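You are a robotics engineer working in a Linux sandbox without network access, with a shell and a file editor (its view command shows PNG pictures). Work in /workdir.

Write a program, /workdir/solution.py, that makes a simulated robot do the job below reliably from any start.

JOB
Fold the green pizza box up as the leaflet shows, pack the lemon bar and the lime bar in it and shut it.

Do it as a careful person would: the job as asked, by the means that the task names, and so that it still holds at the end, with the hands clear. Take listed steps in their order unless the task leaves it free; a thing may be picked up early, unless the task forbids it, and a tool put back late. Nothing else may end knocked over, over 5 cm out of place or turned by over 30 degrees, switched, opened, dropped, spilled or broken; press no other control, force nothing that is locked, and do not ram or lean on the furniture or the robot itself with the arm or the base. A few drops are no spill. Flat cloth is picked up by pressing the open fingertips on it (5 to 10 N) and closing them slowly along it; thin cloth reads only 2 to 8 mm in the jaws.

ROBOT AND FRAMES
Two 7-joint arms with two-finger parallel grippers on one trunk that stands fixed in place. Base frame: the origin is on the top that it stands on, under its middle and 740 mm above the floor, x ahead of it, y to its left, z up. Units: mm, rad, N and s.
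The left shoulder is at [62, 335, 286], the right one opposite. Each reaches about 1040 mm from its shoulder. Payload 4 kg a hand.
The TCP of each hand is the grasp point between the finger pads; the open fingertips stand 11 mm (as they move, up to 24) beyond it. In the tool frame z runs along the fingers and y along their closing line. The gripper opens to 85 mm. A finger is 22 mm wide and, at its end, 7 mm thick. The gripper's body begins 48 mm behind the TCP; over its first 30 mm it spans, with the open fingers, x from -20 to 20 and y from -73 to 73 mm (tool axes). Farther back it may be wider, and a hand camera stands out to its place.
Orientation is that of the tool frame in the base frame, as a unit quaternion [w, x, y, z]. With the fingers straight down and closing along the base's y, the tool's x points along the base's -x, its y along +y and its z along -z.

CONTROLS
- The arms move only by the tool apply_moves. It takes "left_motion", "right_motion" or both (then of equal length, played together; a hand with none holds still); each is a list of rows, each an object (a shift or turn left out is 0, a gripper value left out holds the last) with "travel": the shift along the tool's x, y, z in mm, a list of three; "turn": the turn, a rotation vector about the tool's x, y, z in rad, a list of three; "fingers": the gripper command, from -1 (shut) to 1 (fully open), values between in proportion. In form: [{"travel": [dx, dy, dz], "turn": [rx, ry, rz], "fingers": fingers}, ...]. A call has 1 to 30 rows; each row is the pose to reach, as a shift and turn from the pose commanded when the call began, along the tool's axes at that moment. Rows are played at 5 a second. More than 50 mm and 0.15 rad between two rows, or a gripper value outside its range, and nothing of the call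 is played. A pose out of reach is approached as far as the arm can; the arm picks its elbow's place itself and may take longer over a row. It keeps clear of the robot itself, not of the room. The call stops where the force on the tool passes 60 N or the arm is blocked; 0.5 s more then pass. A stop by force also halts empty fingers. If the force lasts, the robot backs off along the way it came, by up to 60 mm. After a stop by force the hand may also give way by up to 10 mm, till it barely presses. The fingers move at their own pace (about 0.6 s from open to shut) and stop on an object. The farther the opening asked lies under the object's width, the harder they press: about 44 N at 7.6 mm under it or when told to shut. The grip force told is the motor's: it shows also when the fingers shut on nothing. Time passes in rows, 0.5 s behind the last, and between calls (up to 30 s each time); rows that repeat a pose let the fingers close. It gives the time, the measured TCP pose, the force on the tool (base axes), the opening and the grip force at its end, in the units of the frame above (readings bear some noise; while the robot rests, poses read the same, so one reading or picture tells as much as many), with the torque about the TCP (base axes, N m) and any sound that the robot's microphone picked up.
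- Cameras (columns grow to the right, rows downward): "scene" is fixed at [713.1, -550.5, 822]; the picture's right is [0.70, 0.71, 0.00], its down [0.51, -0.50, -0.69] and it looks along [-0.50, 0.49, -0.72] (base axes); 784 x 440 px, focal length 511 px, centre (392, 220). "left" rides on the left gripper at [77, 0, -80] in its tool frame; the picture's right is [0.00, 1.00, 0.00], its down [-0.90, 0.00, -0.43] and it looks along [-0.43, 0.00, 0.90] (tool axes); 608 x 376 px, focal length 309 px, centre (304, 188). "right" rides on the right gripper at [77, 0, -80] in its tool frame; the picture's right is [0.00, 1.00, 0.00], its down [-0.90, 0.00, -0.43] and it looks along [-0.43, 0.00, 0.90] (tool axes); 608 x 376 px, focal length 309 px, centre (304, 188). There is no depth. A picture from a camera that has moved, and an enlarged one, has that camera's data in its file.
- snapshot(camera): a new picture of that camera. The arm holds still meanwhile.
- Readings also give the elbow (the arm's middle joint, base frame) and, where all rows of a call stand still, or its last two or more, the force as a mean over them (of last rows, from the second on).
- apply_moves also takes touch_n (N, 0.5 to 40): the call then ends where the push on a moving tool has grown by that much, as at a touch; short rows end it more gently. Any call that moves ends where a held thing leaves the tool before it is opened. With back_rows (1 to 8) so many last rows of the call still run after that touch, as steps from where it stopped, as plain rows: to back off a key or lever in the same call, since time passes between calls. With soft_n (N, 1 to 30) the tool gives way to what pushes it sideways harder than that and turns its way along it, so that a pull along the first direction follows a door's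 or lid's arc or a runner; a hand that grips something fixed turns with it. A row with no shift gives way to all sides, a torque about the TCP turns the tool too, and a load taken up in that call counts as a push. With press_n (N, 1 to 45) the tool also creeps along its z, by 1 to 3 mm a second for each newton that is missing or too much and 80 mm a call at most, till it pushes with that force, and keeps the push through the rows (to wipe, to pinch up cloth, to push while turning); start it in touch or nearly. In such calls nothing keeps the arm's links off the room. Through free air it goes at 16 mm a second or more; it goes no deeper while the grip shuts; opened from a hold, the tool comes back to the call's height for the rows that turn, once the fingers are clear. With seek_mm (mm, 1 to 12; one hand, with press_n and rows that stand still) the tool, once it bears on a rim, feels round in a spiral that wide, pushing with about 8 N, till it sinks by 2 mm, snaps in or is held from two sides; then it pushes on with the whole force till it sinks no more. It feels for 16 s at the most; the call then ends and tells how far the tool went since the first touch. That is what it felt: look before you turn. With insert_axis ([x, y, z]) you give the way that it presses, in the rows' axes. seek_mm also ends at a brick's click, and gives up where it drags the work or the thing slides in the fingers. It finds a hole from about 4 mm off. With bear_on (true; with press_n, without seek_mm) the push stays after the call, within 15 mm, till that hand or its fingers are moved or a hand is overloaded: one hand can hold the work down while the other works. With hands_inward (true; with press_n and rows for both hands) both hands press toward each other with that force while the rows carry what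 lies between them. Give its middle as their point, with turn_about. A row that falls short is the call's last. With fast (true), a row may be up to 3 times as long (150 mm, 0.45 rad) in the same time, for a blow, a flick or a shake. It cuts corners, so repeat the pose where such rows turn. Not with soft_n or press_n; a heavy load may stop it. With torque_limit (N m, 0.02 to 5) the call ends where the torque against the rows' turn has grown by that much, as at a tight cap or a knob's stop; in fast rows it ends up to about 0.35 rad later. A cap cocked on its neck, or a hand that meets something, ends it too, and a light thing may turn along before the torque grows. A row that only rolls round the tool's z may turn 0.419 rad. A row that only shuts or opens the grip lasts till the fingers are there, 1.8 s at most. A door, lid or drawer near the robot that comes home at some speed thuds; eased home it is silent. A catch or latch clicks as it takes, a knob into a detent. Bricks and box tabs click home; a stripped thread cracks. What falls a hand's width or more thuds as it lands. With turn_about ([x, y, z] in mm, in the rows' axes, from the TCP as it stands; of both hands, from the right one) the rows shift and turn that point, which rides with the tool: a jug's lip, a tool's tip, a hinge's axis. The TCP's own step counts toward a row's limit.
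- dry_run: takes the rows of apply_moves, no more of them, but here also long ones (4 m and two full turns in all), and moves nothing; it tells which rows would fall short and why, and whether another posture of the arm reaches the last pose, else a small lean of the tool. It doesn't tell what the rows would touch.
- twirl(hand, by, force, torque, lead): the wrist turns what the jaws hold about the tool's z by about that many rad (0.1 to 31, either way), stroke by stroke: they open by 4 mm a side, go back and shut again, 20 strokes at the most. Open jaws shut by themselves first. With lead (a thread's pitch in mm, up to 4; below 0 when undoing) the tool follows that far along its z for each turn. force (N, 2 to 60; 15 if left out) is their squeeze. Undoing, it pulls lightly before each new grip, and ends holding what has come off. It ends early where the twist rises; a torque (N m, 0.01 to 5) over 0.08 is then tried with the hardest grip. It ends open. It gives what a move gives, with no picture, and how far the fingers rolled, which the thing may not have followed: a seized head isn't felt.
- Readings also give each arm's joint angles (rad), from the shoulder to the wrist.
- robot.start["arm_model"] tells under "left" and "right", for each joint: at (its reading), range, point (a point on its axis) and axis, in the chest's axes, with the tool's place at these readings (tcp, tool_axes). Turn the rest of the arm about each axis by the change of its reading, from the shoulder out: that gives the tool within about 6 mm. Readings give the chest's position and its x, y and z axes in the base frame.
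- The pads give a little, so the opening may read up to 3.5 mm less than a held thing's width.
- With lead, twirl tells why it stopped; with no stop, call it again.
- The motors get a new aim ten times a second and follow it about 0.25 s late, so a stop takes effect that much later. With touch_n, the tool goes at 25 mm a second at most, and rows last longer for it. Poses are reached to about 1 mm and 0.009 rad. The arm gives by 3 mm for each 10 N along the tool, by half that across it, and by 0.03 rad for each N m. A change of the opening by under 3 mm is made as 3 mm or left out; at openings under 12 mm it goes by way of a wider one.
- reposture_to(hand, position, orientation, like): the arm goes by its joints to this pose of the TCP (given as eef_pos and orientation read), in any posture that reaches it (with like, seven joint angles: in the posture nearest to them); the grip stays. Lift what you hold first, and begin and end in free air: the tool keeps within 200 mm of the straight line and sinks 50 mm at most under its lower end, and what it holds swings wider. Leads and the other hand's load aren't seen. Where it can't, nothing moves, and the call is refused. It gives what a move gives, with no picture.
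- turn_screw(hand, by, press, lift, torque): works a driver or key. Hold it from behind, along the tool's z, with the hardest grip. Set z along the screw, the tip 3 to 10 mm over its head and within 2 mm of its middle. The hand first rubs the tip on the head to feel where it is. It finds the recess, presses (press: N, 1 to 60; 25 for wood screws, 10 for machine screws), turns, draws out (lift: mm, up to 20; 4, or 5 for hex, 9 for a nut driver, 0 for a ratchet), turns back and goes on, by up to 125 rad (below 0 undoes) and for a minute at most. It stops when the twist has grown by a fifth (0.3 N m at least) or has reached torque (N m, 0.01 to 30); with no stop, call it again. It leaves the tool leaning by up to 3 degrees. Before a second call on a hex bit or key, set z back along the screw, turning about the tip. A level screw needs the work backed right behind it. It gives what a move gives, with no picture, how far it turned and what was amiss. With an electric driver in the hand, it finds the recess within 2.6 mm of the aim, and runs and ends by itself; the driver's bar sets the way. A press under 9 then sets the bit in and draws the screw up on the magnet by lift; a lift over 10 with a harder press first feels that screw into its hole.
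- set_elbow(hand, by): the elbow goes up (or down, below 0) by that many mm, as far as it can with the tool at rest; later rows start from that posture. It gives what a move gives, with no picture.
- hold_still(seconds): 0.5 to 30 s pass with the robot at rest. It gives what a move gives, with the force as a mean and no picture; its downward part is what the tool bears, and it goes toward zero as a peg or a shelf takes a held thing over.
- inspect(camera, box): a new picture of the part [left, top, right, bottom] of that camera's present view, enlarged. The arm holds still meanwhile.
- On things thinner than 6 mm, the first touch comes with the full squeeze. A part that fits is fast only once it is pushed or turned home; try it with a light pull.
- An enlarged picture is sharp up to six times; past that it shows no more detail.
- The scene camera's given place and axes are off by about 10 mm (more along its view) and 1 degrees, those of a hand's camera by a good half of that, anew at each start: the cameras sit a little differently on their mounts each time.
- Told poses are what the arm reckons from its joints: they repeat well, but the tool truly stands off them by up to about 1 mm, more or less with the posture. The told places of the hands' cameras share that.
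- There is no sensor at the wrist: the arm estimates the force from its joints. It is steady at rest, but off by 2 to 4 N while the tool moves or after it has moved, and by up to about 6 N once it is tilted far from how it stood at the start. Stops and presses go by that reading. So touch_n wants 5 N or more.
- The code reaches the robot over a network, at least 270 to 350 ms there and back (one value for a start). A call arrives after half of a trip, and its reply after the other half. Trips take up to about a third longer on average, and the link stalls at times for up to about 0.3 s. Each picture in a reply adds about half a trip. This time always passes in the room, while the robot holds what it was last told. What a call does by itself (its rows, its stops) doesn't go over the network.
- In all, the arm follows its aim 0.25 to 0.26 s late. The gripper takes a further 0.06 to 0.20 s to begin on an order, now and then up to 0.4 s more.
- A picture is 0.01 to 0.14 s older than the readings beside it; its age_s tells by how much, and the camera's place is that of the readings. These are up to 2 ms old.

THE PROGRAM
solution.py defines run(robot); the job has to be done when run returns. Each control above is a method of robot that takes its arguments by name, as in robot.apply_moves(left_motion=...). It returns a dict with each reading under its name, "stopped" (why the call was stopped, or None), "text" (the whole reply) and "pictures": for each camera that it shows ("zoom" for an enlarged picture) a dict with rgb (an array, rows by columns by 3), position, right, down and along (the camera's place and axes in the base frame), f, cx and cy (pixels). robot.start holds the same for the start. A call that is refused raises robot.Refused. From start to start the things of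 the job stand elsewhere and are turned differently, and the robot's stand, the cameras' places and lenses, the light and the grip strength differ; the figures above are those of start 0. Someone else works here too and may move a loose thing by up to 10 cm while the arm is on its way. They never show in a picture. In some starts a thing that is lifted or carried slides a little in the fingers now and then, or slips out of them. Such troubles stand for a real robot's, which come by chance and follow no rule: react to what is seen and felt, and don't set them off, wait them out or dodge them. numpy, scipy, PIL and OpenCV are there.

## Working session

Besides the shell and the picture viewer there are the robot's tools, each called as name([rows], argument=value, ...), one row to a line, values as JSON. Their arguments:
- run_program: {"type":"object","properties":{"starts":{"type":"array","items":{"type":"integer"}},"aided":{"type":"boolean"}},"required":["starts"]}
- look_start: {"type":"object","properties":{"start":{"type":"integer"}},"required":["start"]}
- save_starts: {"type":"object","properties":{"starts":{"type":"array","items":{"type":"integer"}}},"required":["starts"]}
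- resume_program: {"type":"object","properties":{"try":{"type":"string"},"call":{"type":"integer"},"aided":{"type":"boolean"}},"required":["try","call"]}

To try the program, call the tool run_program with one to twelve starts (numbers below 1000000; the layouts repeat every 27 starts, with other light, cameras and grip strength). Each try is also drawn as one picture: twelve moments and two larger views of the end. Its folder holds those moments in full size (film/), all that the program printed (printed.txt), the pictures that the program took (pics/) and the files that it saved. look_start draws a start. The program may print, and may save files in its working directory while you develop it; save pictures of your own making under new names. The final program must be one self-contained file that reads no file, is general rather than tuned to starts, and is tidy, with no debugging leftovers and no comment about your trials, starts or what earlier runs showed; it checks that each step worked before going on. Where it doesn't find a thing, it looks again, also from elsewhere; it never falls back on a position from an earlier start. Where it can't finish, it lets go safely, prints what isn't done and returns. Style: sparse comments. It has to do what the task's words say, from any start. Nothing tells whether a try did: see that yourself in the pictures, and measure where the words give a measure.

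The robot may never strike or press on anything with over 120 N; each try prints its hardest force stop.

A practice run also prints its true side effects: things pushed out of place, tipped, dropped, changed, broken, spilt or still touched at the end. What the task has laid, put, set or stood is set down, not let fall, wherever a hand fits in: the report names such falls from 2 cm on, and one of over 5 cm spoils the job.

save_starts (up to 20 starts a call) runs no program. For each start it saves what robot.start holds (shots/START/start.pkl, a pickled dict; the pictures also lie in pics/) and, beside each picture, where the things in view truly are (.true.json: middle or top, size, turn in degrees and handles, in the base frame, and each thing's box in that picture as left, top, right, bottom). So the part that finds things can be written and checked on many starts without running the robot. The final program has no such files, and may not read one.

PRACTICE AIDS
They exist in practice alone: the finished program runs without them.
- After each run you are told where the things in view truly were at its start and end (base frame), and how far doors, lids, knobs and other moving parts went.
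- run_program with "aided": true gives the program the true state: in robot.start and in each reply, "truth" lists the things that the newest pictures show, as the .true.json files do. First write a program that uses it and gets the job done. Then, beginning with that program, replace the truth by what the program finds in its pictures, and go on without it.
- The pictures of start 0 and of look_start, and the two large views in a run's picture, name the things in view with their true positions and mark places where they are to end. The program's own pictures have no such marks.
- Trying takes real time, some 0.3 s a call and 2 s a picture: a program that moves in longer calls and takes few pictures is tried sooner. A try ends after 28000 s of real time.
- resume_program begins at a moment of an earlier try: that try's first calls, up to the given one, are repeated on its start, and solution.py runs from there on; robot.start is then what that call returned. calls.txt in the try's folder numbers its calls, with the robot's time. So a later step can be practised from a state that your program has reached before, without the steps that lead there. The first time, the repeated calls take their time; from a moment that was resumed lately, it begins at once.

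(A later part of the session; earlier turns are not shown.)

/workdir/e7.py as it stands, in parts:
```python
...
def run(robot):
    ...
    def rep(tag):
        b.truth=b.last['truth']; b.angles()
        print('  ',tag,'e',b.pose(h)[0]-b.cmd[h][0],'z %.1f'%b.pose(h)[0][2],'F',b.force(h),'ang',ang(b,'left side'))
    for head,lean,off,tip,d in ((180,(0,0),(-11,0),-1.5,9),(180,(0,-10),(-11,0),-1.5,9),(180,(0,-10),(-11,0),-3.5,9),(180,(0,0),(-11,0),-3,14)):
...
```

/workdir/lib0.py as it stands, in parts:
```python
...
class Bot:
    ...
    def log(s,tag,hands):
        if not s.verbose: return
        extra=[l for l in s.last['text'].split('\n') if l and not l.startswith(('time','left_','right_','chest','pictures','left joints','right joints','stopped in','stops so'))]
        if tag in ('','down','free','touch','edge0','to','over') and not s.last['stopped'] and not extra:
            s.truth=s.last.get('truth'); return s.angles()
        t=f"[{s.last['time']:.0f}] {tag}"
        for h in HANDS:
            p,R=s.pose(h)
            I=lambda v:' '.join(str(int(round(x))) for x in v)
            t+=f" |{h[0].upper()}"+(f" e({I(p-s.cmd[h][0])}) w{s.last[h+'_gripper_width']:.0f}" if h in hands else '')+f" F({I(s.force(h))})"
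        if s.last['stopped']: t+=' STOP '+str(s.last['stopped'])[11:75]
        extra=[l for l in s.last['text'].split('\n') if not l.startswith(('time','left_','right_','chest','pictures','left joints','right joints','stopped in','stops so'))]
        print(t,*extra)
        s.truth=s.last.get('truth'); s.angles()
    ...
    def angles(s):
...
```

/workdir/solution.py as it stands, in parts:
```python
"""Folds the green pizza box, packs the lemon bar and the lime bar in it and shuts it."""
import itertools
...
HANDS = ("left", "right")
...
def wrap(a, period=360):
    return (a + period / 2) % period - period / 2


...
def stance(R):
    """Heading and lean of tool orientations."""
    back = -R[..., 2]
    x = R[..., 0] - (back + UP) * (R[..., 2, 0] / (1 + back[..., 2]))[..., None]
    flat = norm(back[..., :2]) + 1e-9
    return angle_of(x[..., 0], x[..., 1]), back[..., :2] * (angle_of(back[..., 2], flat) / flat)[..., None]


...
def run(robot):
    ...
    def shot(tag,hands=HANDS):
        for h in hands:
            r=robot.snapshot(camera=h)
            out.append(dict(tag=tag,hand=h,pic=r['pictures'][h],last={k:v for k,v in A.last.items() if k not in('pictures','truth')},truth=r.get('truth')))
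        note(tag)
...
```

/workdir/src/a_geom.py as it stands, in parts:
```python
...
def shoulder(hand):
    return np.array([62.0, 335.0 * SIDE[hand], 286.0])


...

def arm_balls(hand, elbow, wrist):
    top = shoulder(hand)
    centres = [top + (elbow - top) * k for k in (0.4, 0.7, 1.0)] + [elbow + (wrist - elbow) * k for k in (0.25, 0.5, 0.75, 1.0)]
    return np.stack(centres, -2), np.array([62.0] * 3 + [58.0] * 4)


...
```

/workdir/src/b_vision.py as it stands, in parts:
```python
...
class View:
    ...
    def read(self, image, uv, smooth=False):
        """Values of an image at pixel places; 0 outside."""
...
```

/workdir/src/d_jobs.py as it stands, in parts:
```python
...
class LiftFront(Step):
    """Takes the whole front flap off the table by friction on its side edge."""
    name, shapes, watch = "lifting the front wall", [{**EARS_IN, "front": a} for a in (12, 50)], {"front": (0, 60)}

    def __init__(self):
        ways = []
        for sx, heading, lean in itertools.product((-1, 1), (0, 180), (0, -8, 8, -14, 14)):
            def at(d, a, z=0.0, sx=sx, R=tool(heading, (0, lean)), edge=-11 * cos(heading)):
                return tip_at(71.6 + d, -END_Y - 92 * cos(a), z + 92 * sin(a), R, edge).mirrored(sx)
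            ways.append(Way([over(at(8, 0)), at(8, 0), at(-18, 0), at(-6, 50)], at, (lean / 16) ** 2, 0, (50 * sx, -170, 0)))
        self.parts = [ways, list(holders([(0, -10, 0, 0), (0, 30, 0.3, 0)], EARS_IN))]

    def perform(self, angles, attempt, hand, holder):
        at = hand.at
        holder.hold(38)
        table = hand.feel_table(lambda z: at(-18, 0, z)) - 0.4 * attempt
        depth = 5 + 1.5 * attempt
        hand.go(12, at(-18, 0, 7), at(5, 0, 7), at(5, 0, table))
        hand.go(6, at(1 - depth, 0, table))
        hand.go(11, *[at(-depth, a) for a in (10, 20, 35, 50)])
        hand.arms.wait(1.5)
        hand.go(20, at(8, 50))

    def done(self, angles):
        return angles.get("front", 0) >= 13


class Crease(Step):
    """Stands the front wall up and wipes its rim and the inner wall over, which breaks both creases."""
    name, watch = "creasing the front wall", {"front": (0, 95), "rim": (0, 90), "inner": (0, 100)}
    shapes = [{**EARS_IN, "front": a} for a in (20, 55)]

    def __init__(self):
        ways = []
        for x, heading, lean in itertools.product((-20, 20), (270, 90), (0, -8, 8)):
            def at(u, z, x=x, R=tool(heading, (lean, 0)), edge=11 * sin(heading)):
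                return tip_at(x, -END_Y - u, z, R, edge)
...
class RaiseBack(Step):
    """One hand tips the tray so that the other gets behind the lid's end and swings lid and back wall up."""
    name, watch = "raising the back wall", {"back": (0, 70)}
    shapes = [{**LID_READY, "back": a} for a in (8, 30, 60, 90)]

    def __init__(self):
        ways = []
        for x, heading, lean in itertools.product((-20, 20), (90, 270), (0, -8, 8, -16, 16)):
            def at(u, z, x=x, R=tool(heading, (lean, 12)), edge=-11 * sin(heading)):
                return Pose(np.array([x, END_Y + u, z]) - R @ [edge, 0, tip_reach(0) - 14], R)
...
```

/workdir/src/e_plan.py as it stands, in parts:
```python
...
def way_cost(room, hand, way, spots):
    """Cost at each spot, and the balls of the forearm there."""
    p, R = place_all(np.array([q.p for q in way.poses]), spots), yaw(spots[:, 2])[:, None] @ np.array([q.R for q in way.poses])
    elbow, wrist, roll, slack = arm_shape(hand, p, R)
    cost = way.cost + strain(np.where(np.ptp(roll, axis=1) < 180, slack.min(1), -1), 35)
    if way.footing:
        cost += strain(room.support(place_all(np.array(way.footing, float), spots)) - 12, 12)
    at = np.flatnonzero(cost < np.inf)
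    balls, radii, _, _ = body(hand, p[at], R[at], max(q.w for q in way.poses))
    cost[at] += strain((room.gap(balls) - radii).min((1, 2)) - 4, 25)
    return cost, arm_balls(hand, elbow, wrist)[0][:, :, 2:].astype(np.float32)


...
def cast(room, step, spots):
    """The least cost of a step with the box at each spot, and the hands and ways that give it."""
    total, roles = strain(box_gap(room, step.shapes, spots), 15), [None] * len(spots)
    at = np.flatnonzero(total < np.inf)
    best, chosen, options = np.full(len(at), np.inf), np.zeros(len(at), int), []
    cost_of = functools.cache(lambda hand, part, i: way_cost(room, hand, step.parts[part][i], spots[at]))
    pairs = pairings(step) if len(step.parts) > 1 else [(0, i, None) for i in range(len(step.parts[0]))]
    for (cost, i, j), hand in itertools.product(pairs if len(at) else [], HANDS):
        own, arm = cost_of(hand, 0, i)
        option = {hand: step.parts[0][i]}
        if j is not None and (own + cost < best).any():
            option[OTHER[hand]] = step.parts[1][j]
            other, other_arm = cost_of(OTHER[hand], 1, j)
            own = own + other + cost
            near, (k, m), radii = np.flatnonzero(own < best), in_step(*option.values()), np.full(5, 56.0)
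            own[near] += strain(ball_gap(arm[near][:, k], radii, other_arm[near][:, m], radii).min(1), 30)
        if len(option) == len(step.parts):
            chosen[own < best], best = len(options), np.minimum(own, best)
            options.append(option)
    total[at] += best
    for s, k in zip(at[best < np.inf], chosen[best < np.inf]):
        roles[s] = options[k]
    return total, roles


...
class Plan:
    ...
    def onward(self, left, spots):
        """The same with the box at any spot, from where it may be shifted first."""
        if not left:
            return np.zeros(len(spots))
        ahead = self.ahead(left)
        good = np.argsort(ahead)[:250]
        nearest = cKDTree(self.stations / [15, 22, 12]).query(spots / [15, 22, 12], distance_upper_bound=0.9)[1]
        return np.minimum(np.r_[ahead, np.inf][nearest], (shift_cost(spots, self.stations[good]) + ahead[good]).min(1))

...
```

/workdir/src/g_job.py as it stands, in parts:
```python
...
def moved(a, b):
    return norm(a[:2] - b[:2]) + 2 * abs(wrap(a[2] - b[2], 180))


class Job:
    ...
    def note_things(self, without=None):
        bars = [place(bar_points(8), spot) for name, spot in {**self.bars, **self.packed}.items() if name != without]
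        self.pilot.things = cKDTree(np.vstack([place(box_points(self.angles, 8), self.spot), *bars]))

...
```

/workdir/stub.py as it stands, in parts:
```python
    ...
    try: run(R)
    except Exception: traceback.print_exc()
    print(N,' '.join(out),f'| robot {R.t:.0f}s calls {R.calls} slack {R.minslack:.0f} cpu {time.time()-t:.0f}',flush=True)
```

```bash
cd /workdir; python3 - <<'E'
p='src/a_geom.py'; s=open(p).read()
s=s.replace('''def arm_balls(hand, elbow, wrist):
    top = shoulder(hand)
    centres = [top + (elbow - top) * k for k in (0.4, 0.7, 1.0)] + [elbow + (wrist - elbow) * k for k in (0.25, 0.5, 0.75, 1.0)]
    return np.stack(centres, -2), np.array([62.0] * 3 + [58.0] * 4)
''','''def arm_balls(hand, elbow, wrist):
    top = shoulder(hand)
    centres = [top + (elbow - top) * k for k in (0.25, 0.5, 0.75, 1.0)] + [elbow + (wrist - elbow) * k for k in (0.25, 0.5, 0.75, 1.0)]
    return np.stack(centres, -2), np.full(8, 55.0)
''')
open(p,'w').write(s)
p='src/e_plan.py'; s=open(p).read()
s=s.replace('''    """Cost at each spot, and the balls of the forearm there."""''','''    """Cost at each spot, and the balls of the arm and the hand's barrel there."""''')
s=s.replace('''    return cost, arm_balls(hand, elbow, wrist)[0][:, :, 2:].astype(np.float32)''','''    barrel = np.stack([p - 215 * R[..., 2], p - 120 * R[..., 2]], -2)
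    return cost, np.concatenate([arm_balls(hand, elbow, wrist)[0], barrel], -2).astype(np.float32)''')
s=s.replace("np.full(5, 56.0)","np.r_[[55] * 8, 45, 45]")
open(p,'w').write(s)
E
(python3 stub.py 38 0 1 3 4 6 10 41 24 > o1.txt 2>&1 &) ; timeout 570 python3 stub.py 2 5 7 15 16 18 47 21 50 > o2.txt 2>&1; cat o1.txt o2.txt
```

```text
Traceback (most recent call last):
  File "/workdir/stub.py", line 50, in <module>
    try: run(R)
         ~~~^^^
  File "<string>", line 1719, in run
  File "<string>", line 1449, in work
  File "<string>", line 1461, in advance
  File "<string>", line 1221, in choices
  File "<string>", line 1211, in onward
  File "<string>", line 1204, in ahead
  File "<string>", line 1211, in onward
  File "<string>", line 1204, in ahead
  File "<string>", line 1211, in onward
  File "<string>", line 1204, in ahead
  File "<string>", line 1211, in onward
  File "<string>", line 1204, in ahead
  File "<string>", line 1211, in onward
  File "<string>", line 1204, in ahead
  File "<string>", line 1211, in onward
  File "<string>", line 1204, in ahead
  File "<string>", line 1211, in onward
  File "<string>", line 1204, in ahead
  File "<string>", line 1211, in onward
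  File "<string>", line 1204, in ahead
  File "<string>", line 1211, in onward
  File "<string>", line 1204, in ahead
  File "<string>", line 1211, in onward
  File "<string>", line 1204, in ahead
  File "<string>", line 1211, in onward
  File "<string>", line 1204, in ahead
  File "<string>", line 1211, in onward
  File "<string>", line 1204, in ahead
  File "<string>", line 1211, in onward
  File "<string>", line 1204, in ahead
  File "<string>", line 1211, in onward
  File "<string>", line 1204, in ahead
  File "<string>", line 1211, in onward
  File "<string>", line 1204, in ahead
  File "<string>", line 1214, in onward
ValueError: zero-size array to reduction operation minimum which has no identity
38  | robot 0s calls 0 slack 99 cpu 16
Traceback (most recent call last):
  File "/workdir/stub.py", line 50, in <module>
    try: run(R)
         ~~~^^^
  File "<string>", line 1719, in run
  File "<string>", line 1449, in work
  File "<string>", line 1461, in advance
  File "<string>", line 1221, in choices
  File "<string>", line 1211, in onward
  File "<string>", line 1204, in ahead
  File "<string>", line 1211, in onward
  File "<string>", line 1204, in ahead
  File "<string>", line 1211, in onward
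  File "<string>", line 1204, in ahead
  File "<string>", line 1211, in onward
  File "<string>", line 1204, in ahead
  File "<string>", line 1211, in onward
  File "<string>", line 1204, in ahead
  File "<string>", line 1211, in onward
  File "<string>", line 1204, in ahead
  File "<string>", line 1211, in onward
  File "<string>", line 1204, in ahead
  File "<string>", line 1211, in onward
  File "<string>", line 1204, in ahead
  File "<string>", line 1211, in onward
  File "<string>", line 1204, in ahead
  File "<string>", line 1211, in onward
  File "<string>", line 1204, in ahead
  File "<string>", line 1211, in onward
  File "<string>", line 1204, in ahead
  File "<string>", line 1211, in onward
  File "<string>", line 1204, in ahead
  File "<string>", line 1211, in onward
  File "<string>", line 1204, in ahead
  File "<string>", line 1211, in onward
  File "<string>", line 1204, in ahead
  File "<string>", line 1211, in onward
  File "<string>", line 1204, in ahead
  File "<string>", line 1214, in onward
ValueError: zero-size array to reduction operation minimum which has no identity
0  | robot 0s calls 0 slack 99 cpu 19
Traceback (most recent call last):
  File "/workdir/stub.py", line 50, in <module>
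    try: run(R)
         ~~~^^^
  File "<string>", line 1719, in run
  File "<string>", line 1449, in work
  File "<string>", line 1461, in advance
  File "<string>", line 1221, in choices
  File "<string>", line 1211, in onward
  File "<string>", line 1204, in ahead
  File "<string>", line 1211, in onward
  File "<string>", line 1204, in ahead
  File "<string>", line 1211, in onward
  File "<string>", line 1204, in ahead
  File "<string>", line 1211, in onward
  File "<string>", line 1204, in ahead
  File "<string>", line 1211, in onward
  File "<string>", line 1204, in ahead
  File "<string>", line 1211, in onward
  File "<string>", line 1204, in ahead
  File "<string>", line 1211, in onward
  File "<string>", line 1204, in ahead
  File "<string>", line 1211, in onward
  File "<string>", line 1204, in ahead
  File "<string>", line 1211, in onward
  File "<string>", line 1204, in ahead
  File "<string>", line 1211, in onward
  File "<string>", line 1204, in ahead
  File "<string>", line 1211, in onward
  File "<string>", line 1204, in ahead
  File "<string>", line 1211, in onward
  File "<string>", line 1204, in ahead
  File "<string>", line 1211, in onward
  File "<string>", line 1204, in ahead
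  File "<string>", line 1211, in onward
  File "<string>", line 1204, in ahead
  File "<string>", line 1211, in onward
  File "<string>", line 1204, in ahead
  File "<string>", line 1214, in onward
ValueError: zero-size array to reduction operation minimum which has no identity
1  | robot 0s calls 0 slack 99 cpu 16
Traceback (most recent call last):
  File "/workdir/stub.py", line 50, in <module>
    try: run(R)
         ~~~^^^
  File "<string>", line 1719, in run
  File "<string>", line 1449, in work
  File "<string>", line 1461, in advance
  File "<string>", line 1221, in choices
  File "<string>", line 1211, in onward
  File "<string>", line 1204, in ahead
  File "<string>", line 1211, in onward
  File "<string>", line 1204, in ahead
  File "<string>", line 1211, in onward
  File "<string>", line 1204, in ahead
  File "<string>", line 1211, in onward
  File "<string>", line 1204, in ahead
  File "<string>", line 1211, in onward
  File "<string>", line 1204, in ahead
  File "<string>", line 1211, in onward
  File "<string>", line 1204, in ahead
  File "<string>", line 1211, in onward
  File "<string>", line 1204, in ahead
  File "<string>", line 1211, in onward
  File "<string>", line 1204, in ahead
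  File "<string>", line 1211, in onward
  File "<string>", line 1204, in ahead
  File "<string>", line 1211, in onward
  File "<string>", line 1204, in ahead
  File "<string>", line 1211, in onward
  File "<string>", line 1204, in ahead
  File "<string>", line 1211, in onward
  File "<string>", line 1204, in ahead
  File "<string>", line 1211, in onward
  File "<string>", line 1204, in ahead
  File "<string>", line 1211, in onward
  File "<string>", line 1204, in ahead
  File "<string>", line 1211, in onward
  File "<string>", line 1204, in ahead
  File "<string>", line 1214, in onward
ValueError: zero-size array to reduction operation minimum which has no identity
3  | robot 0s calls 0 slack 99 cpu 16
Traceback (most recent call last):
  File "/workdir/stub.py", line 50, in <module>
    try: run(R)
         ~~~^^^
  File "<string>", line 1719, in run
  File "<string>", line 1449, in work
  File "<string>", line 1461, in advance
  File "<string>", line 1221, in choices
  File "<string>", line 1211, in onward
  File "<string>", line 1204, in ahead
  File "<string>", line 1211, in onward
  File "<string>", line 1204, in ahead
  File "<string>", line 1211, in onward
  File "<string>", line 1204, in ahead
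  File "<string>", line 1211, in onward
  File "<string>", line 1204, in ahead
  File "<string>", line 1211, in onward
  File "<string>", line 1204, in ahead
  File "<string>", line 1211, in onward
  File "<string>", line 1204, in ahead
  File "<string>", line 1211, in onward
  File "<string>", line 1204, in ahead
  File "<string>", line 1211, in onward
  File "<string>", line 1204, in ahead
  File "<string>", line 1211, in onward
  File "<string>", line 1204, in ahead
  File "<string>", line 1211, in onward
  File "<string>", line 1204, in ahead
  File "<string>", line 1211, in onward
  File "<string>", line 1204, in ahead
  File "<string>", line 1211, in onward
  File "<string>", line 1204, in ahead
  File "<string>", line 1211, in onward
  File "<string>", line 1204, in ahead
  File "<string>", line 1211, in onward
  File "<string>", line 1204, in ahead
  File "<string>", line 1211, in onward
  File "<string>", line 1204, in ahead
  File "<string>", line 1214, in onward
ValueError: zero-size array to reduction operation minimum which has no identity
4  | robot 0s calls 0 slack 99 cpu 15
Traceback (most recent call last):
  File "/workdir/stub.py", line 50, in <module>
    try: run(R)
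         ~~~^^^
  File "<string>", line 1719, in run
  File "<string>", line 1449, in work
  File "<string>", line 1461, in advance
  File "<string>", line 1221, in choices
  File "<string>", line 1211, in onward
  File "<string>", line 1204, in ahead
  File "<string>", line 1211, in onward
  File "<string>", line 1204, in ahead
  File "<string>", line 1211, in onward
  File "<string>", line 1204, in ahead
  File "<string>", line 1211, in onward
  File "<string>", line 1204, in ahead
  File "<string>", line 1211, in onward
  File "<string>", line 1204, in ahead
  File "<string>", line 1211, in onward
  File "<string>", line 1204, in ahead
  File "<string>", line 1211, in onward
  File "<string>", line 1204, in ahead
  File "<string>", line 1211, in onward
  File "<string>", line 1204, in ahead
  File "<string>", line 1211, in onward
  File "<string>", line 1204, in ahead
  File "<string>", line 1211, in onward
  File "<string>", line 1204, in ahead
  File "<string>", line 1211, in onward
  File "<string>", line 1204, in ahead
  File "<string>", line 1211, in onward
  File "<string>", line 1204, in ahead
  File "<string>", line 1211, in onward
  File "<string>", line 1204, in ahead
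  File "<string>", line 1211, in onward
  File "<string>", line 1204, in ahead
  File "<string>", line 1211, in onward
  File "<string>", line 1204, in ahead
  File "<string>", line 1214, in onward
ValueError: zero-size array to reduction operation minimum which has no identity
2  | robot 0s calls 0 slack 99 cpu 9
Traceback (most recent call last):
  File "/workdir/stub.py", line 50, in <module>
    try: run(R)
         ~~~^^^
  File "<string>", line 1719, in run
  File "<string>", line 1449, in work
  File "<string>", line 1461, in advance
  File "<string>", line 1221, in choices
  File "<string>", line 1211, in onward
  File "<string>", line 1204, in ahead
  File "<string>", line 1211, in onward
  File "<string>", line 1204, in ahead
  File "<string>", line 1211, in onward
  File "<string>", line 1204, in ahead
  File "<string>", line 1211, in onward
  File "<string>", line 1204, in ahead
  File "<string>", line 1211, in onward
  File "<string>", line 1204, in ahead
  File "<string>", line 1211, in onward
  File "<string>", line 1204, in ahead
  File "<string>", line 1211, in onward
  File "<string>", line 1204, in ahead
  File "<string>", line 1211, in onward
  File "<string>", line 1204, in ahead
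  File "<string>", line 1211, in onward
  File "<string>", line 1204, in ahead
  File "<string>", line 1211, in onward
  File "<string>", line 1204, in ahead
  File "<string>", line 1211, in onward
  File "<string>", line 1204, in ahead
  File "<string>", line 1211, in onward
  File "<string>", line 1204, in ahead
  File "<string>", line 1211, in onward
  File "<string>", line 1204, in ahead
  File "<string>", line 1211, in onward
  File "<string>", line 1204, in ahead
  File "<string>", line 1211, in onward
  File "<string>", line 1204, in ahead
  File "<string>", line 1214, in onward
ValueError: zero-size array to reduction operation minimum which has no identity
5  | robot 0s calls 0 slack 99 cpu 6
Traceback (most recent call last):
  File "/workdir/stub.py", line 50, in <module>
    try: run(R)
         ~~~^^^
  File "<string>", line 1719, in run
  File "<string>", line 1449, in work
  File "<string>", line 1461, in advance
  File "<string>", line 1221, in choices
  File "<string>", line 1211, in onward
  File "<string>", line 1204, in ahead
  File "<string>", line 1211, in onward
  File "<string>", line 1204, in ahead
  File "<string>", line 1211, in onward
  File "<string>", line 1204, in ahead
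  File "<string>", line 1211, in onward
  File "<string>", line 1204, in ahead
  File "<string>", line 1211, in onward
  File "<string>", line 1204, in ahead
  File "<string>", line 1211, in onward
  File "<string>", line 1204, in ahead
  File "<string>", line 1211, in onward
  File "<string>", line 1204, in ahead
  File "<string>", line 1211, in onward
  File "<string>", line 1204, in ahead
  File "<string>", line 1211, in onward
  File "<string>", line 1204, in ahead
  File "<string>", line 1211, in onward
  File "<string>", line 1204, in ahead
  File "<string>", line 1211, in onward
  File "<string>", line 1204, in ahead
  File "<string>", line 1211, in onward
  File "<string>", line 1204, in ahead
  File "<string>", line 1211, in onward
  File "<string>", line 1204, in ahead
  File "<string>", line 1211, in onward
  File "<string>", line 1204, in ahead
  File "<string>", line 1211, in onward
  File "<string>", line 1204, in ahead
  File "<string>", line 1214, in onward
ValueError: zero-size array to reduction operation minimum which has no identity
7  | robot 0s calls 0 slack 99 cpu 7
Traceback (most recent call last):
  File "/workdir/stub.py", line 50, in <module>
    try: run(R)
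         ~~~^^^
  File "<string>", line 1719, in run
  File "<string>", line 1449, in work
  File "<string>", line 1461, in advance
  File "<string>", line 1221, in choices
  File "<string>", line 1211, in onward
  File "<string>", line 1204, in ahead
  File "<string>", line 1211, in onward
  File "<string>", line 1204, in ahead
  File "<string>", line 1211, in onward
  File "<string>", line 1204, in ahead
  File "<string>", line 1211, in onward
  File "<string>", line 1204, in ahead
  File "<string>", line 1211, in onward
  File "<string>", line 1204, in ahead
  File "<string>", line 1211, in onward
  File "<string>", line 1204, in ahead
  File "<string>", line 1211, in onward
  File "<string>", line 1204, in ahead
  File "<string>", line 1211, in onward
  File "<string>", line 1204, in ahead
  File "<string>", line 1211, in onward
  File "<string>", line 1204, in ahead
  File "<string>", line 1211, in onward
  File "<string>", line 1204, in ahead
  File "<string>", line 1211, in onward
  File "<string>", line 1204, in ahead
  File "<string>", line 1211, in onward
  File "<string>", line 1204, in ahead
  File "<string>", line 1211, in onward
  File "<string>", line 1204, in ahead
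  File "<string>", line 1211, in onward
  File "<string>", line 1204, in ahead
  File "<string>", line 1211, in onward
  File "<string>", line 1204, in ahead
  File "<string>", line 1214, in onward
ValueError: zero-size array to reduction operation minimum which has no identity
15  | robot 0s calls 0 slack 99 cpu 10
Traceback (most recent call last):
  File "/workdir/stub.py", line 50, in <module>
    try: run(R)
         ~~~^^^
  File "<string>", line 1719, in run
  File "<string>", line 1449, in work
  File "<string>", line 1461, in advance
  File "<string>", line 1221, in choices
  File "<string>", line 1211, in onward
  File "<string>", line 1204, in ahead
  File "<string>", line 1211, in onward
  File "<string>", line 1204, in ahead
  File "<string>", line 1211, in onward
  File "<string>", line 1204, in ahead
  File "<string>", line 1211, in onward
  File "<string>", line 1204, in ahead
  File "<string>", line 1211, in onward
  File "<string>", line 1204, in ahead
  File "<string>", line 1211, in onward
  File "<string>", line 1204, in ahead
  File "<string>", line 1211, in onward
  File "<string>", line 1204, in ahead
  File "<string>", line 1211, in onward
  File "<string>", line 1204, in ahead
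  File "<string>", line 1211, in onward
  File "<string>", line 1204, in ahead
  File "<string>", line 1211, in onward
  File "<string>", line 1204, in ahead
  File "<string>", line 1211, in onward
  File "<string>", line 1204, in ahead
  File "<string>", line 1211, in onward
  File "<string>", line 1204, in ahead
  File "<string>", line 1211, in onward
  File "<string>", line 1204, in ahead
  File "<string>", line 1211, in onward
  File "<string>", line 1204, in ahead
  File "<string>", line 1211, in onward
  File "<string>", line 1204, in ahead
  File "<string>", line 1214, in onward
ValueError: zero-size array to reduction operation minimum which has no identity
16  | robot 0s calls 0 slack 99 cpu 7
Traceback (most recent call last):
  File "/workdir/stub.py", line 50, in <module>
    try: run(R)
         ~~~^^^
  File "<string>", line 1719, in run
  File "<string>", line 1449, in work
  File "<string>", line 1461, in advance
  File "<string>", line 1221, in choices
  File "<string>", line 1211, in onward
  File "<string>", line 1204, in ahead
  File "<string>", line 1211, in onward
  File "<string>", line 1204, in ahead
  File "<string>", line 1211, in onward
  File "<string>", line 1204, in ahead
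  File "<string>", line 1211, in onward
  File "<string>", line 1204, in ahead
  File "<string>", line 1211, in onward
  File "<string>", line 1204, in ahead
  File "<string>", line 1211, in onward
  File "<string>", line 1204, in ahead
  File "<string>", line 1211, in onward
  File "<string>", line 1204, in ahead
  File "<string>", line 1211, in onward
  File "<string>", line 1204, in ahead
  File "<string>", line 1211, in onward
  File "<string>", line 1204, in ahead
  File "<string>", line 1211, in onward
  File "<string>", line 1204, in ahead
  File "<string>", line 1211, in onward
  File "<string>", line 1204, in ahead
  File "<string>", line 1211, in onward
  File "<string>", line 1204, in ahead
  File "<string>", line 1211, in onward
  File "<string>", line 1204, in ahead
  File "<string>", line 1211, in onward
  File "<string>", line 1204, in ahead
  File "<string>", line 1211, in onward
  File "<string>", line 1204, in ahead
  File "<string>", line 1214, in onward
ValueError: zero-size array to reduction operation minimum which has no identity
18  | robot 0s calls 0 slack 99 cpu 9
Traceback (most recent call last):
  File "/workdir/stub.py", line 50, in <module>
    try: run(R)
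         ~~~^^^
  File "<string>", line 1719, in run
  File "<string>", line 1449, in work
  File "<string>", line 1461, in advance
  File "<string>", line 1221, in choices
  File "<string>", line 1211, in onward
  File "<string>", line 1204, in ahead
  File "<string>", line 1211, in onward
  File "<string>", line 1204, in ahead
  File "<string>", line 1211, in onward
  File "<string>", line 1204, in ahead
  File "<string>", line 1211, in onward
  File "<string>", line 1204, in ahead
  File "<string>", line 1211, in onward
  File "<string>", line 1204, in ahead
  File "<string>", line 1211, in onward
  File "<string>", line 1204, in ahead
  File "<string>", line 1211, in onward
  File "<string>", line 1204, in ahead
  File "<string>", line 1211, in onward
  File "<string>", line 1204, in ahead
  File "<string>", line 1211, in onward
  File "<string>", line 1204, in ahead
  File "<string>", line 1211, in onward
  File "<string>", line 1204, in ahead
  File "<string>", line 1211, in onward
  File "<string>", line 1204, in ahead
  File "<string>", line 1211, in onward
  File "<string>", line 1204, in ahead
  File "<string>", line 1211, in onward
  File "<string>", line 1204, in ahead
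  File "<string>", line 1211, in onward
  File "<string>", line 1204, in ahead
  File "<string>", line 1211, in onward
  File "<string>", line 1204, in ahead
  File "<string>", line 1214, in onward
ValueError: zero-size array to reduction operation minimum which has no identity
47  | robot 0s calls 0 slack 99 cpu 15
Traceback (most recent call last):
  File "/workdir/stub.py", line 50, in <module>
    try: run(R)
         ~~~^^^
  File "<string>", line 1719, in run
  File "<string>", line 1449, in work
  File "<string>", line 1461, in advance
  File "<string>", line 1221, in choices
  File "<string>", line 1211, in onward
  File "<string>", line 1204, in ahead
  File "<string>", line 1211, in onward
  File "<string>", line 1204, in ahead
  File "<string>", line 1211, in onward
  File "<string>", line 1204, in ahead
  File "<string>", line 1211, in onward
  File "<string>", line 1204, in ahead
  File "<string>", line 1211, in onward
  File "<string>", line 1204, in ahead
  File "<string>", line 1211, in onward
  File "<string>", line 1204, in ahead
  File "<string>", line 1211, in onward
  File "<string>", line 1204, in ahead
  File "<string>", line 1211, in onward
  File "<string>", line 1204, in ahead
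  File "<string>", line 1211, in onward
  File "<string>", line 1204, in ahead
  File "<string>", line 1211, in onward
  File "<string>", line 1204, in ahead
  File "<string>", line 1211, in onward
  File "<string>", line 1204, in ahead
  File "<string>", line 1211, in onward
  File "<string>", line 1204, in ahead
  File "<string>", line 1211, in onward
  File "<string>", line 1204, in ahead
  File "<string>", line 1211, in onward
  File "<string>", line 1204, in ahead
  File "<string>", line 1211, in onward
  File "<string>", line 1204, in ahead
  File "<string>", line 1214, in onward
ValueError: zero-size array to reduction operation minimum which has no identity
21  | robot 0s calls 0 slack 99 cpu 15
Traceback (most recent call last):
  File "/workdir/stub.py", line 50, in <module>
    try: run(R)
         ~~~^^^
  File "<string>", line 1719, in run
  File "<string>", line 1449, in work
  File "<string>", line 1461, in advance
  File "<string>", line 1221, in choices
  File "<string>", line 1211, in onward
  File "<string>", line 1204, in ahead
  File "<string>", line 1211, in onward
  File "<string>", line 1204, in ahead
  File "<string>", line 1211, in onward
  File "<string>", line 1204, in ahead
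  File "<string>", line 1211, in onward
  File "<string>", line 1204, in ahead
  File "<string>", line 1211, in onward
  File "<string>", line 1204, in ahead
  File "<string>", line 1211, in onward
  File "<string>", line 1204, in ahead
  File "<string>", line 1211, in onward
  File "<string>", line 1204, in ahead
  File "<string>", line 1211, in onward
  File "<string>", line 1204, in ahead
  File "<string>", line 1211, in onward
  File "<string>", line 1204, in ahead
  File "<string>", line 1211, in onward
  File "<string>", line 1204, in ahead
  File "<string>", line 1211, in onward
  File "<string>", line 1204, in ahead
  File "<string>", line 1211, in onward
  File "<string>", line 1204, in ahead
  File "<string>", line 1211, in onward
  File "<string>", line 1204, in ahead
  File "<string>", line 1211, in onward
  File "<string>", line 1204, in ahead
  File "<string>", line 1211, in onward
  File "<string>", line 1204, in ahead
  File "<string>", line 1214, in onward
ValueError: zero-size array to reduction operation minimum which has no identity
50  | robot 0s calls 0 slack 99 cpu 11
```

```bash
cd /workdir; sed -i 's/for k in (0.25, 0.5, 0.75, 1.0)\] + \[elbow/for k in (0.37, 0.58, 0.79, 1.0)] + [elbow/' src/a_geom.py
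sed -i 's/+ ahead\[good\]).min(1))/+ ahead[good]).min(1, initial=np.inf))/' src/e_plan.py
sed -i 's/except Exception: traceback.print_exc()/except Exception: print(traceback.format_exc(limit=-3)[-400:])/' stub.py
timeout 570 python3 stub.py 38 2>&1 | head -c 2500
```

```text
The box is folded, holds both bars and is shut.
38 Fols-1 dragl[255, -132, 180] Fols1 Eare-1 Eare1 Eare-1 Eare1 Lif Cre Rol dragl[255, -22, 180] Folw-1 Folw1 Folala Rai carry:lemon,r[135, 115, 8]>[255, -66, 180] carry:lime,r[158, 228, 43]>[255, -3, 180] Low Pre | robot 599s calls 196 slack 17 cpu 73
```

```bash
cd /workdir; (python3 stub.py 0 1 3 4 6 10 41 24 > o1.txt 2>&1 &) ; (python3 stub.py 2 5 7 15 16 18 47 21 50 > o2.txt 2>&1 &)
cat > t_aid.py <<'E'


# ---- dev patch: logs, saved views, truth
import pickle, time, traceback
OVERRIDE = True
LOG, SHOTS = [], []
NAMES = {'left side': ('side', -1), 'right side': ('side', 1), 'back wall': 'back', 'front wall': 'front', 'wall top': 'rim', 'inner wall': 'inner', 'lid': 'lid', 'lid flap': 'flap',
         'left lid wing': ('wing', -1), 'right lid wing': ('wing', 1), 'left back ear': ('ear', -1, 1), 'right back ear': ('ear', 1, 1), 'left front ear': ('ear', -1, -1), 'right front ear': ('ear', 1, -1)}
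TRUTH = dict(angles={}, bars={}, spot=None, tilt={})
def short(k): return k if isinstance(k, str) else k[0][0] + ''.join('-+'[v > 0] for v in k[1:])
def label(st): return type(st).__name__ + (' ' + short(st.panel) if hasattr(st, 'panel') else '')
def I(v): return ' '.join(str(int(round(x))) for x in v)
def absorb(r):
    old = dict(TRUTH['angles']), TRUTH['spot'], dict(TRUTH['bars']); o = []
    for t in r.get('truth') or []:
        n = t['name']
        if n == 'green pizza box': TRUTH['spot'] = np.r_[t['centre'][:2], wrap(t['yaw'] - 90) + 90]; TRUTH['tilt']['box'] = t.get('tilt')
        elif n[16:] in NAMES and 'now' in t: TRUTH['angles'][NAMES[n[16:]]] = t['now']
        elif n.endswith(' bar') and n[:-4] in BARS: TRUTH['bars'][n[:-4]] = np.r_[t['centre'][:2], wrap(t['yaw'] - 90, 180)]; TRUTH['tilt'][n] = (t.get('tilt'), t['centre'][2])
    o += [f'{short(k)}={v:.0f}' for k, v in TRUTH['angles'].items() if abs(v - old[0].get(k, 0)) > 0.9]
    if TRUTH['spot'] is not None and (old[1] is None or moved(old[1], TRUTH['spot']) > 0.9): o.append(f"box({I(TRUTH['spot'])})")
    o += [f"{k}({I(v)}){TRUTH['tilt'][k + ' bar']}" for k, v in TRUTH['bars'].items() if k not in old[2] or moved(old[2][k], v) > 1.5]
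    return ' '.join(o)
class Spy:
    def __init__(s, robot): s.r, s.start, s.Refused, s.n = robot, robot.start, robot.Refused, 0; absorb(robot.start)
    def __getattr__(s, name):
        def call(**k):
            r = getattr(s.r, name)(**k); s.n += 1; t = absorb(r)
            o = f"  #{s.n} {r.get('time', 0):.0f}s {name[:5]}"
            if name != 'snapshot':
                for h in HANDS:
                    m = k.get(h + '_motion')
                    o += f" |{h[0]}" + (f"*{len(m)} p({I(r[h + '_eef_pos'])}) w{r[h + '_gripper_width']:.0f}/{r[h + '_gripper_force']:.0f}" if m else '') + f" F({I(r[h + '_contact_force'])})"
                o += ' ' + ' '.join(l[:150] for l in r['text'].split('\n') if l and not l.startswith(('time', 'left_', 'right_', 'chest', 'pictures', 'left joints', 'right joints', 'stops so')))
            if name != 'snapshot' or t: LOG.append(o + (' T: ' + t if t else ''))
            return r
        return call
def spy_on(cls, name, f):
    g = getattr(cls, name)
    def h(self, *a, **k):
        LOG.append(f(self, *a, **k)); flush(); return g(self, *a, **k)
    setattr(cls, name, h)
def flush():
    open('log.txt', 'w').write('\n'.join(LOG) + '\n'); pickle.dump(SHOTS, open('shots.pkl', 'wb'))
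def wayinfo(w):
    q = w.poses[1]; hd, ln = stance(q.R); return f'({I(q.p)}) h{hd:.0f} l({I(ln)})'
spy_on(Job, 'do', lambda s, st, roles: f"DO {label(st)} try{s.tries[st]} box({I(s.spot)}) " + ' '.join(f'{h}:{wayinfo(w)}' for h, w in roles.items()))
spy_on(Job, 'drag', lambda s, h, w, sp: f'DRAG {h} {wayinfo(w)} ({I(sp[0])})->({I(sp[-1])}) n{len(sp)}')
spy_on(Job, 'carry', lambda s, n, h, i, g, f: f'CARRY {n} {h} {i} ({I(s.bars[n])})->({I(g())})')
spy_on(Job, 'recover', lambda s, t: f'TROUBLE {t}')
spy_on(Job, 'let_go', lambda s: 'LETGO ' + traceback.format_exc()[-120:].replace('\n', ' '))
_shoot = Job.shoot
def shoot(self):
    V = _shoot(self)
    SHOTS.append(dict(call=self.arms.robot.n, last={k: v for k, v in self.arms.last.items() if k not in ('pictures', 'truth')}, told=[(v.told, v.f, v.centre) for v in V],
                      mounts={h: m.copy() for h, m in self.mounts.items()}, spot=self.spot, angles=dict(self.angles), bars=dict(self.bars), packed=dict(self.packed),
                      step=getattr(self, 'watching', None), truth=pickle.loads(pickle.dumps(TRUTH))))
    return V
Job.shoot = shoot
_look = Job.look
def look(self, step=None):
    self.watching = step and label(step)
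    if OVERRIDE:
        self.shoot()
        self.spot, self.angles = TRUTH['spot'].copy(), dict(TRUTH['angles'])
        self.bars = {k: TRUTH['bars'][k].copy() for k in self.bars}
        self.note_things()
    else:
        _look(self, step)
    o = 'SEE ' + (label(step) + ' ' + ' '.join(f'{short(k)}={self.angles.get(k, 0):.0f}' for k in step.watch) if step else '')
    if TRUTH['spot'] is not None and not OVERRIDE:
        o += f" err({np.round(self.spot - TRUTH['spot'], 1)}) " + ' '.join(f'{short(k)}:{self.angles.get(k, 0) - v:+.0f}' for k, v in TRUTH['angles'].items() if abs(self.angles.get(k, 0) - v) > 4)
    if step or not OVERRIDE: LOG.append(o)
Job.look = look
_run = run
def run(robot):
    t = time.time()
    try: _run(Spy(robot))
    except Exception: LOG.append(traceback.format_exc()); print(traceback.format_exc(limit=-2)[-300:])
    finally: LOG.append(f'END real {time.time() - t:.0f}s'); flush()
E
cat > mk.sh <<'E'
#!/bin/bash
cat src/[a-z]_*.py "$@" > solution.py; python3 -m py_compile solution.py && wc -l solution.py
E
chmod +x mk.sh; ./mk.sh t_aid.py; sleep 560; head -c 3500 o1.txt; head -c 4000 o2.txt
```

```text
1807 solution.py
The box is folded, holds both bars and is shut.
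0 Fols-1 dragl[285, -66, 180] Fols1 Eare-1 Eare1 Eare-1 Eare1 Lif carry:lemon,r[290, 204, -70]>[280, 220, 30] Cre Rol dragl[270, 22, 180] Folw-1 Folw1 Folala Rai carry:lemon,r[280, 220, 30]>[270, -22, 180] carry:lime,r[47, 202, 36]>[270, 41, 360] Low Pre | robot 619s calls 206 slack 29 cpu 86
The box is folded, holds both bars and is shut.
1 Fols-1 dragl[255, -88, 180] Fols1 Eare-1 Eare1 Eare-1 Eare1 Lif Cre Rol dragl[255, 22, 180] Folw-1 Folw1 Folala Rai carry:lemon,r[179, 212, -69]>[255, -22, 180] carry:lime,r[52, 190, -83]>[255, 41, 360] Low Pre | robot 589s calls 195 slack 20 cpu 72
Stopped: the lime bar is in the way
Not done: packing the bars, bringing the lid down, shutting the lid
3 Fols1 dragl[255, -110, 180] Fols-1 Eare-1 Eare1 Eare-1 Eare1 Lif Cre Rol dragl[255, 0, 180] Folw-1 Folw1 Folala Rai carry:lemon,r[237, 178, -75]>[255, -44, 180] !!the lime bar is in the way | robot 511s calls 171 slack 21 cpu 64
The box is folded, holds both bars and is shut.
4 Fols-1 dragl[255, -132, 180] Fols1 Eare-1 Eare1 Eare-1 Eare1 Lif Cre Rol dragl[255, -22, 180] Folw-1 Folw1 Folala Rai carry:lime,r[153, 139, -29]>[255, -66, 180] carry:lemon,r[210, 264, 71]>[255, -3, 180] Low Pre | robot 597s calls 196 slack 9 cpu 66
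The box is folded, holds both bars and is shut.
6 Fols-1 dragl[255, -88, 180] Fols1 Eare-1 Eare1 Eare-1 Eare1 Lif Cre Rol dragl[255, 22, 180] Folw-1 Folw1 Folala Rai carry:lemon,r[156, 161, 46]>[255, -22, 180] carry:lime,r[26, 183, -38]>[255, 41, 180] Low Pre | robot 596s calls 196 slack 20 cpu 67
The box is folded, holds both bars and is shut.
10 Fols1 Fols-1 Eare-1 Eare1 Eare-1 dragl[255, -66, 180] carry:lemon,r[152, 113, -37]>[180, 200, 30] dragl[255, -44, 180] Eare1 Lif Cre Rol Folw-1 Folw1 Folala Rai carry:lemon,r[180, 200, 30]>[255, -88, 180] carry:lime,r[21, 144, 45]>[255, -25, 180] Low Pre | robot 594s calls 199 slack 12 cpu 65
The box is folded, holds both bars and is shut.
41 carry:lime,r[235, 109, -18]>[280, 180, 90] Fols-1 dragl[255, -110, 180] Fols1 Eare-1 Eare1 Eare-1 Eare1 Lif Cre Rol dragl[255, 0, 180] Folw-1 Folw1 Folala Rai carry:lime,r[280, 180, 90]>[255, -44, 180] carry:lemon,r[172, 280, -79]>[255, 19, 180] Low Pre | robot 598s calls 201 slack 21 cpu 70
Stopped: packing the bars does not work
Not done: packing the bars, bringing the lid down, shutting the lid
2 Fols1 dragr[150, 132, 12] Fols-1 Eare1 Eare-1 dragr[180, 0, 12] Eare-1 Eare1 Lif Cre Rol Folw-1 Folw1 dragl[225, 44, 0] Folala Rai carry:lemon,l[24, -195, -57]>[225, 88, 0] !!there is no clear way for the hands carry:lemon,l[24, -195, -57]>[225, 88, 0] !!there is no clear way for the hands carry:lemon,l[24, -195, -57]>[225, 88, 0] !!there is no clear way for the hands carry:lemon,l[24, -195, -57]>[225, 88, 0] !!there is no clear way for the hands carry:lemon,l[24, -195, -57]>[225, 88, 0] !!there is no clear way for the hands carry:lemon,l[24, -195, -57]>[225, 88, 0] !!there is no clear way for the hands !!packing the bars does not work | robot 544s calls 174 slack 13 cpu 36
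Stopped: the hands can't get at the box for turning an ear in
Not done: turning an ear in, lifting the front wall, creasing the front wall, locking the front wall, folding up a wing, folding up a flap, raising the back wall, packing the bars, bringing the lid down, shutting the lid
5 Fols1 dragr[90, 220, 12] Fols-1 dragr[60, 176, 0] Eare-1 dragr[60, 132, -12] Eare1 !!the hands can't get at the box for turning an ear in | robot 209s calls 66 slack 6 cpu 16
Stopped: there is no clear way for the hands
Not done: turning an ear in, lifting the front wall, creasing the front wall, locking the front wall, folding up a wing, folding up a flap, raising the back wall, packing the bars, bringing the lid down, shutting the lid
7 Fols-1 dragl[165, -132, 228] Fols1 Eare-1 Eare1 Eare-1 dragl[165, -66, 156] carry:lemon,r[105, 97, 1]>[-40, 160, 120] !!there is no clear way for the hands dragl[165, -66, 156] carry:lemon,r[105, 97, 1]>[-40, 160, 120] !!there is no clear way for the hands dragl[165, -66, 156] carry:lemon,r[105, 97, 1]>[-40, 160, 120] !!there is no clear way for the hands dragl[165, -66, 156] carry:lemon,r[105, 97, 1]>[-40, 160, 120] !!there is no clear way for the hands dragl[165, -66, 156] carry:lemon,r[105, 97, 1]>[-40, 160, 120] !!there is no clear way for the hands dragl[165, -66, 156] carry:lemon,r[105, 97, 1]>[-40, 160, 120] !!there is no clear way for the hands dragl[165, -66, 156] carry:lemon,r[105, 97, 1]>[-40, 160, 120] !!there is no clear way for the hands dragl[165, -66, 156] carry:lemon,r[105, 97, 1]>[-40, 160, 120] !!there is no clear way for the hands dragl[165, -66, 156] carry:lemon,r[105, 97, 1]>[-40, 160, 120] !!there is no clear way for the hands | robot 198s calls 60 slack 16 cpu 40
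The box is folded, holds both bars and is shut.
15 Fols-1 dragl[195, 22, 12] Fols1 Eare-1 Eare1 Eare-1 Eare1 Lif Cre Rol dragl[165, -154, -12] Folw-1 Folw1 Folala Rai carry:lime,l[315, -207, 39]>[174, -111, 168] carry:lemon,l[19, -173, -89]>[161, -173, 168] Low Pre | robot 603s calls 197 slack -19 cpu 44
Stopped: the hands can't get at the box for turning an ear in
Not done: turning an ear in, lifting the front wall, creasing the front wall, locking the front wall, folding up a wing, folding up a flap, raising the back wall, packing the bars, bringing the lid down, shutting the lid
16 Fols1 dragr[75, 198, 0] Fols-1 Eare-1 dragr[60, 132, -12] Eare1 !!the hands can't get at the box for turning an ear in | robot 201s calls 63 slack 23 cpu 20
Stopped: there is no clear way for the hands
Not done: folding up a side, turning an ear in, lifting the front wall, creasing the front wall, locking the front wall, folding up a wing, folding up a flap, raising the back wall, packing the bars, bringing the lid down, shutting the lid
18 carry:lime,l[180, -254, 78]>[320, 460, 90] !!there is no clear way for the hands carry:lime,l[180, -254, 78]>[320, 460, 90] !!there is no clear way for the hands carry:lime,l[180, -254, 78]>[320, 460, 90] !!there is no clear way for the hands carry:lime,l[180, -254, 78]>[320, 460, 90] !!there is no clear way for the hands carry:lime,l[180, -254, 78]>[320, 460, 90] !!there is no clear way for the hands carry:lime,l[180, -254, 78]>[320, 4
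```

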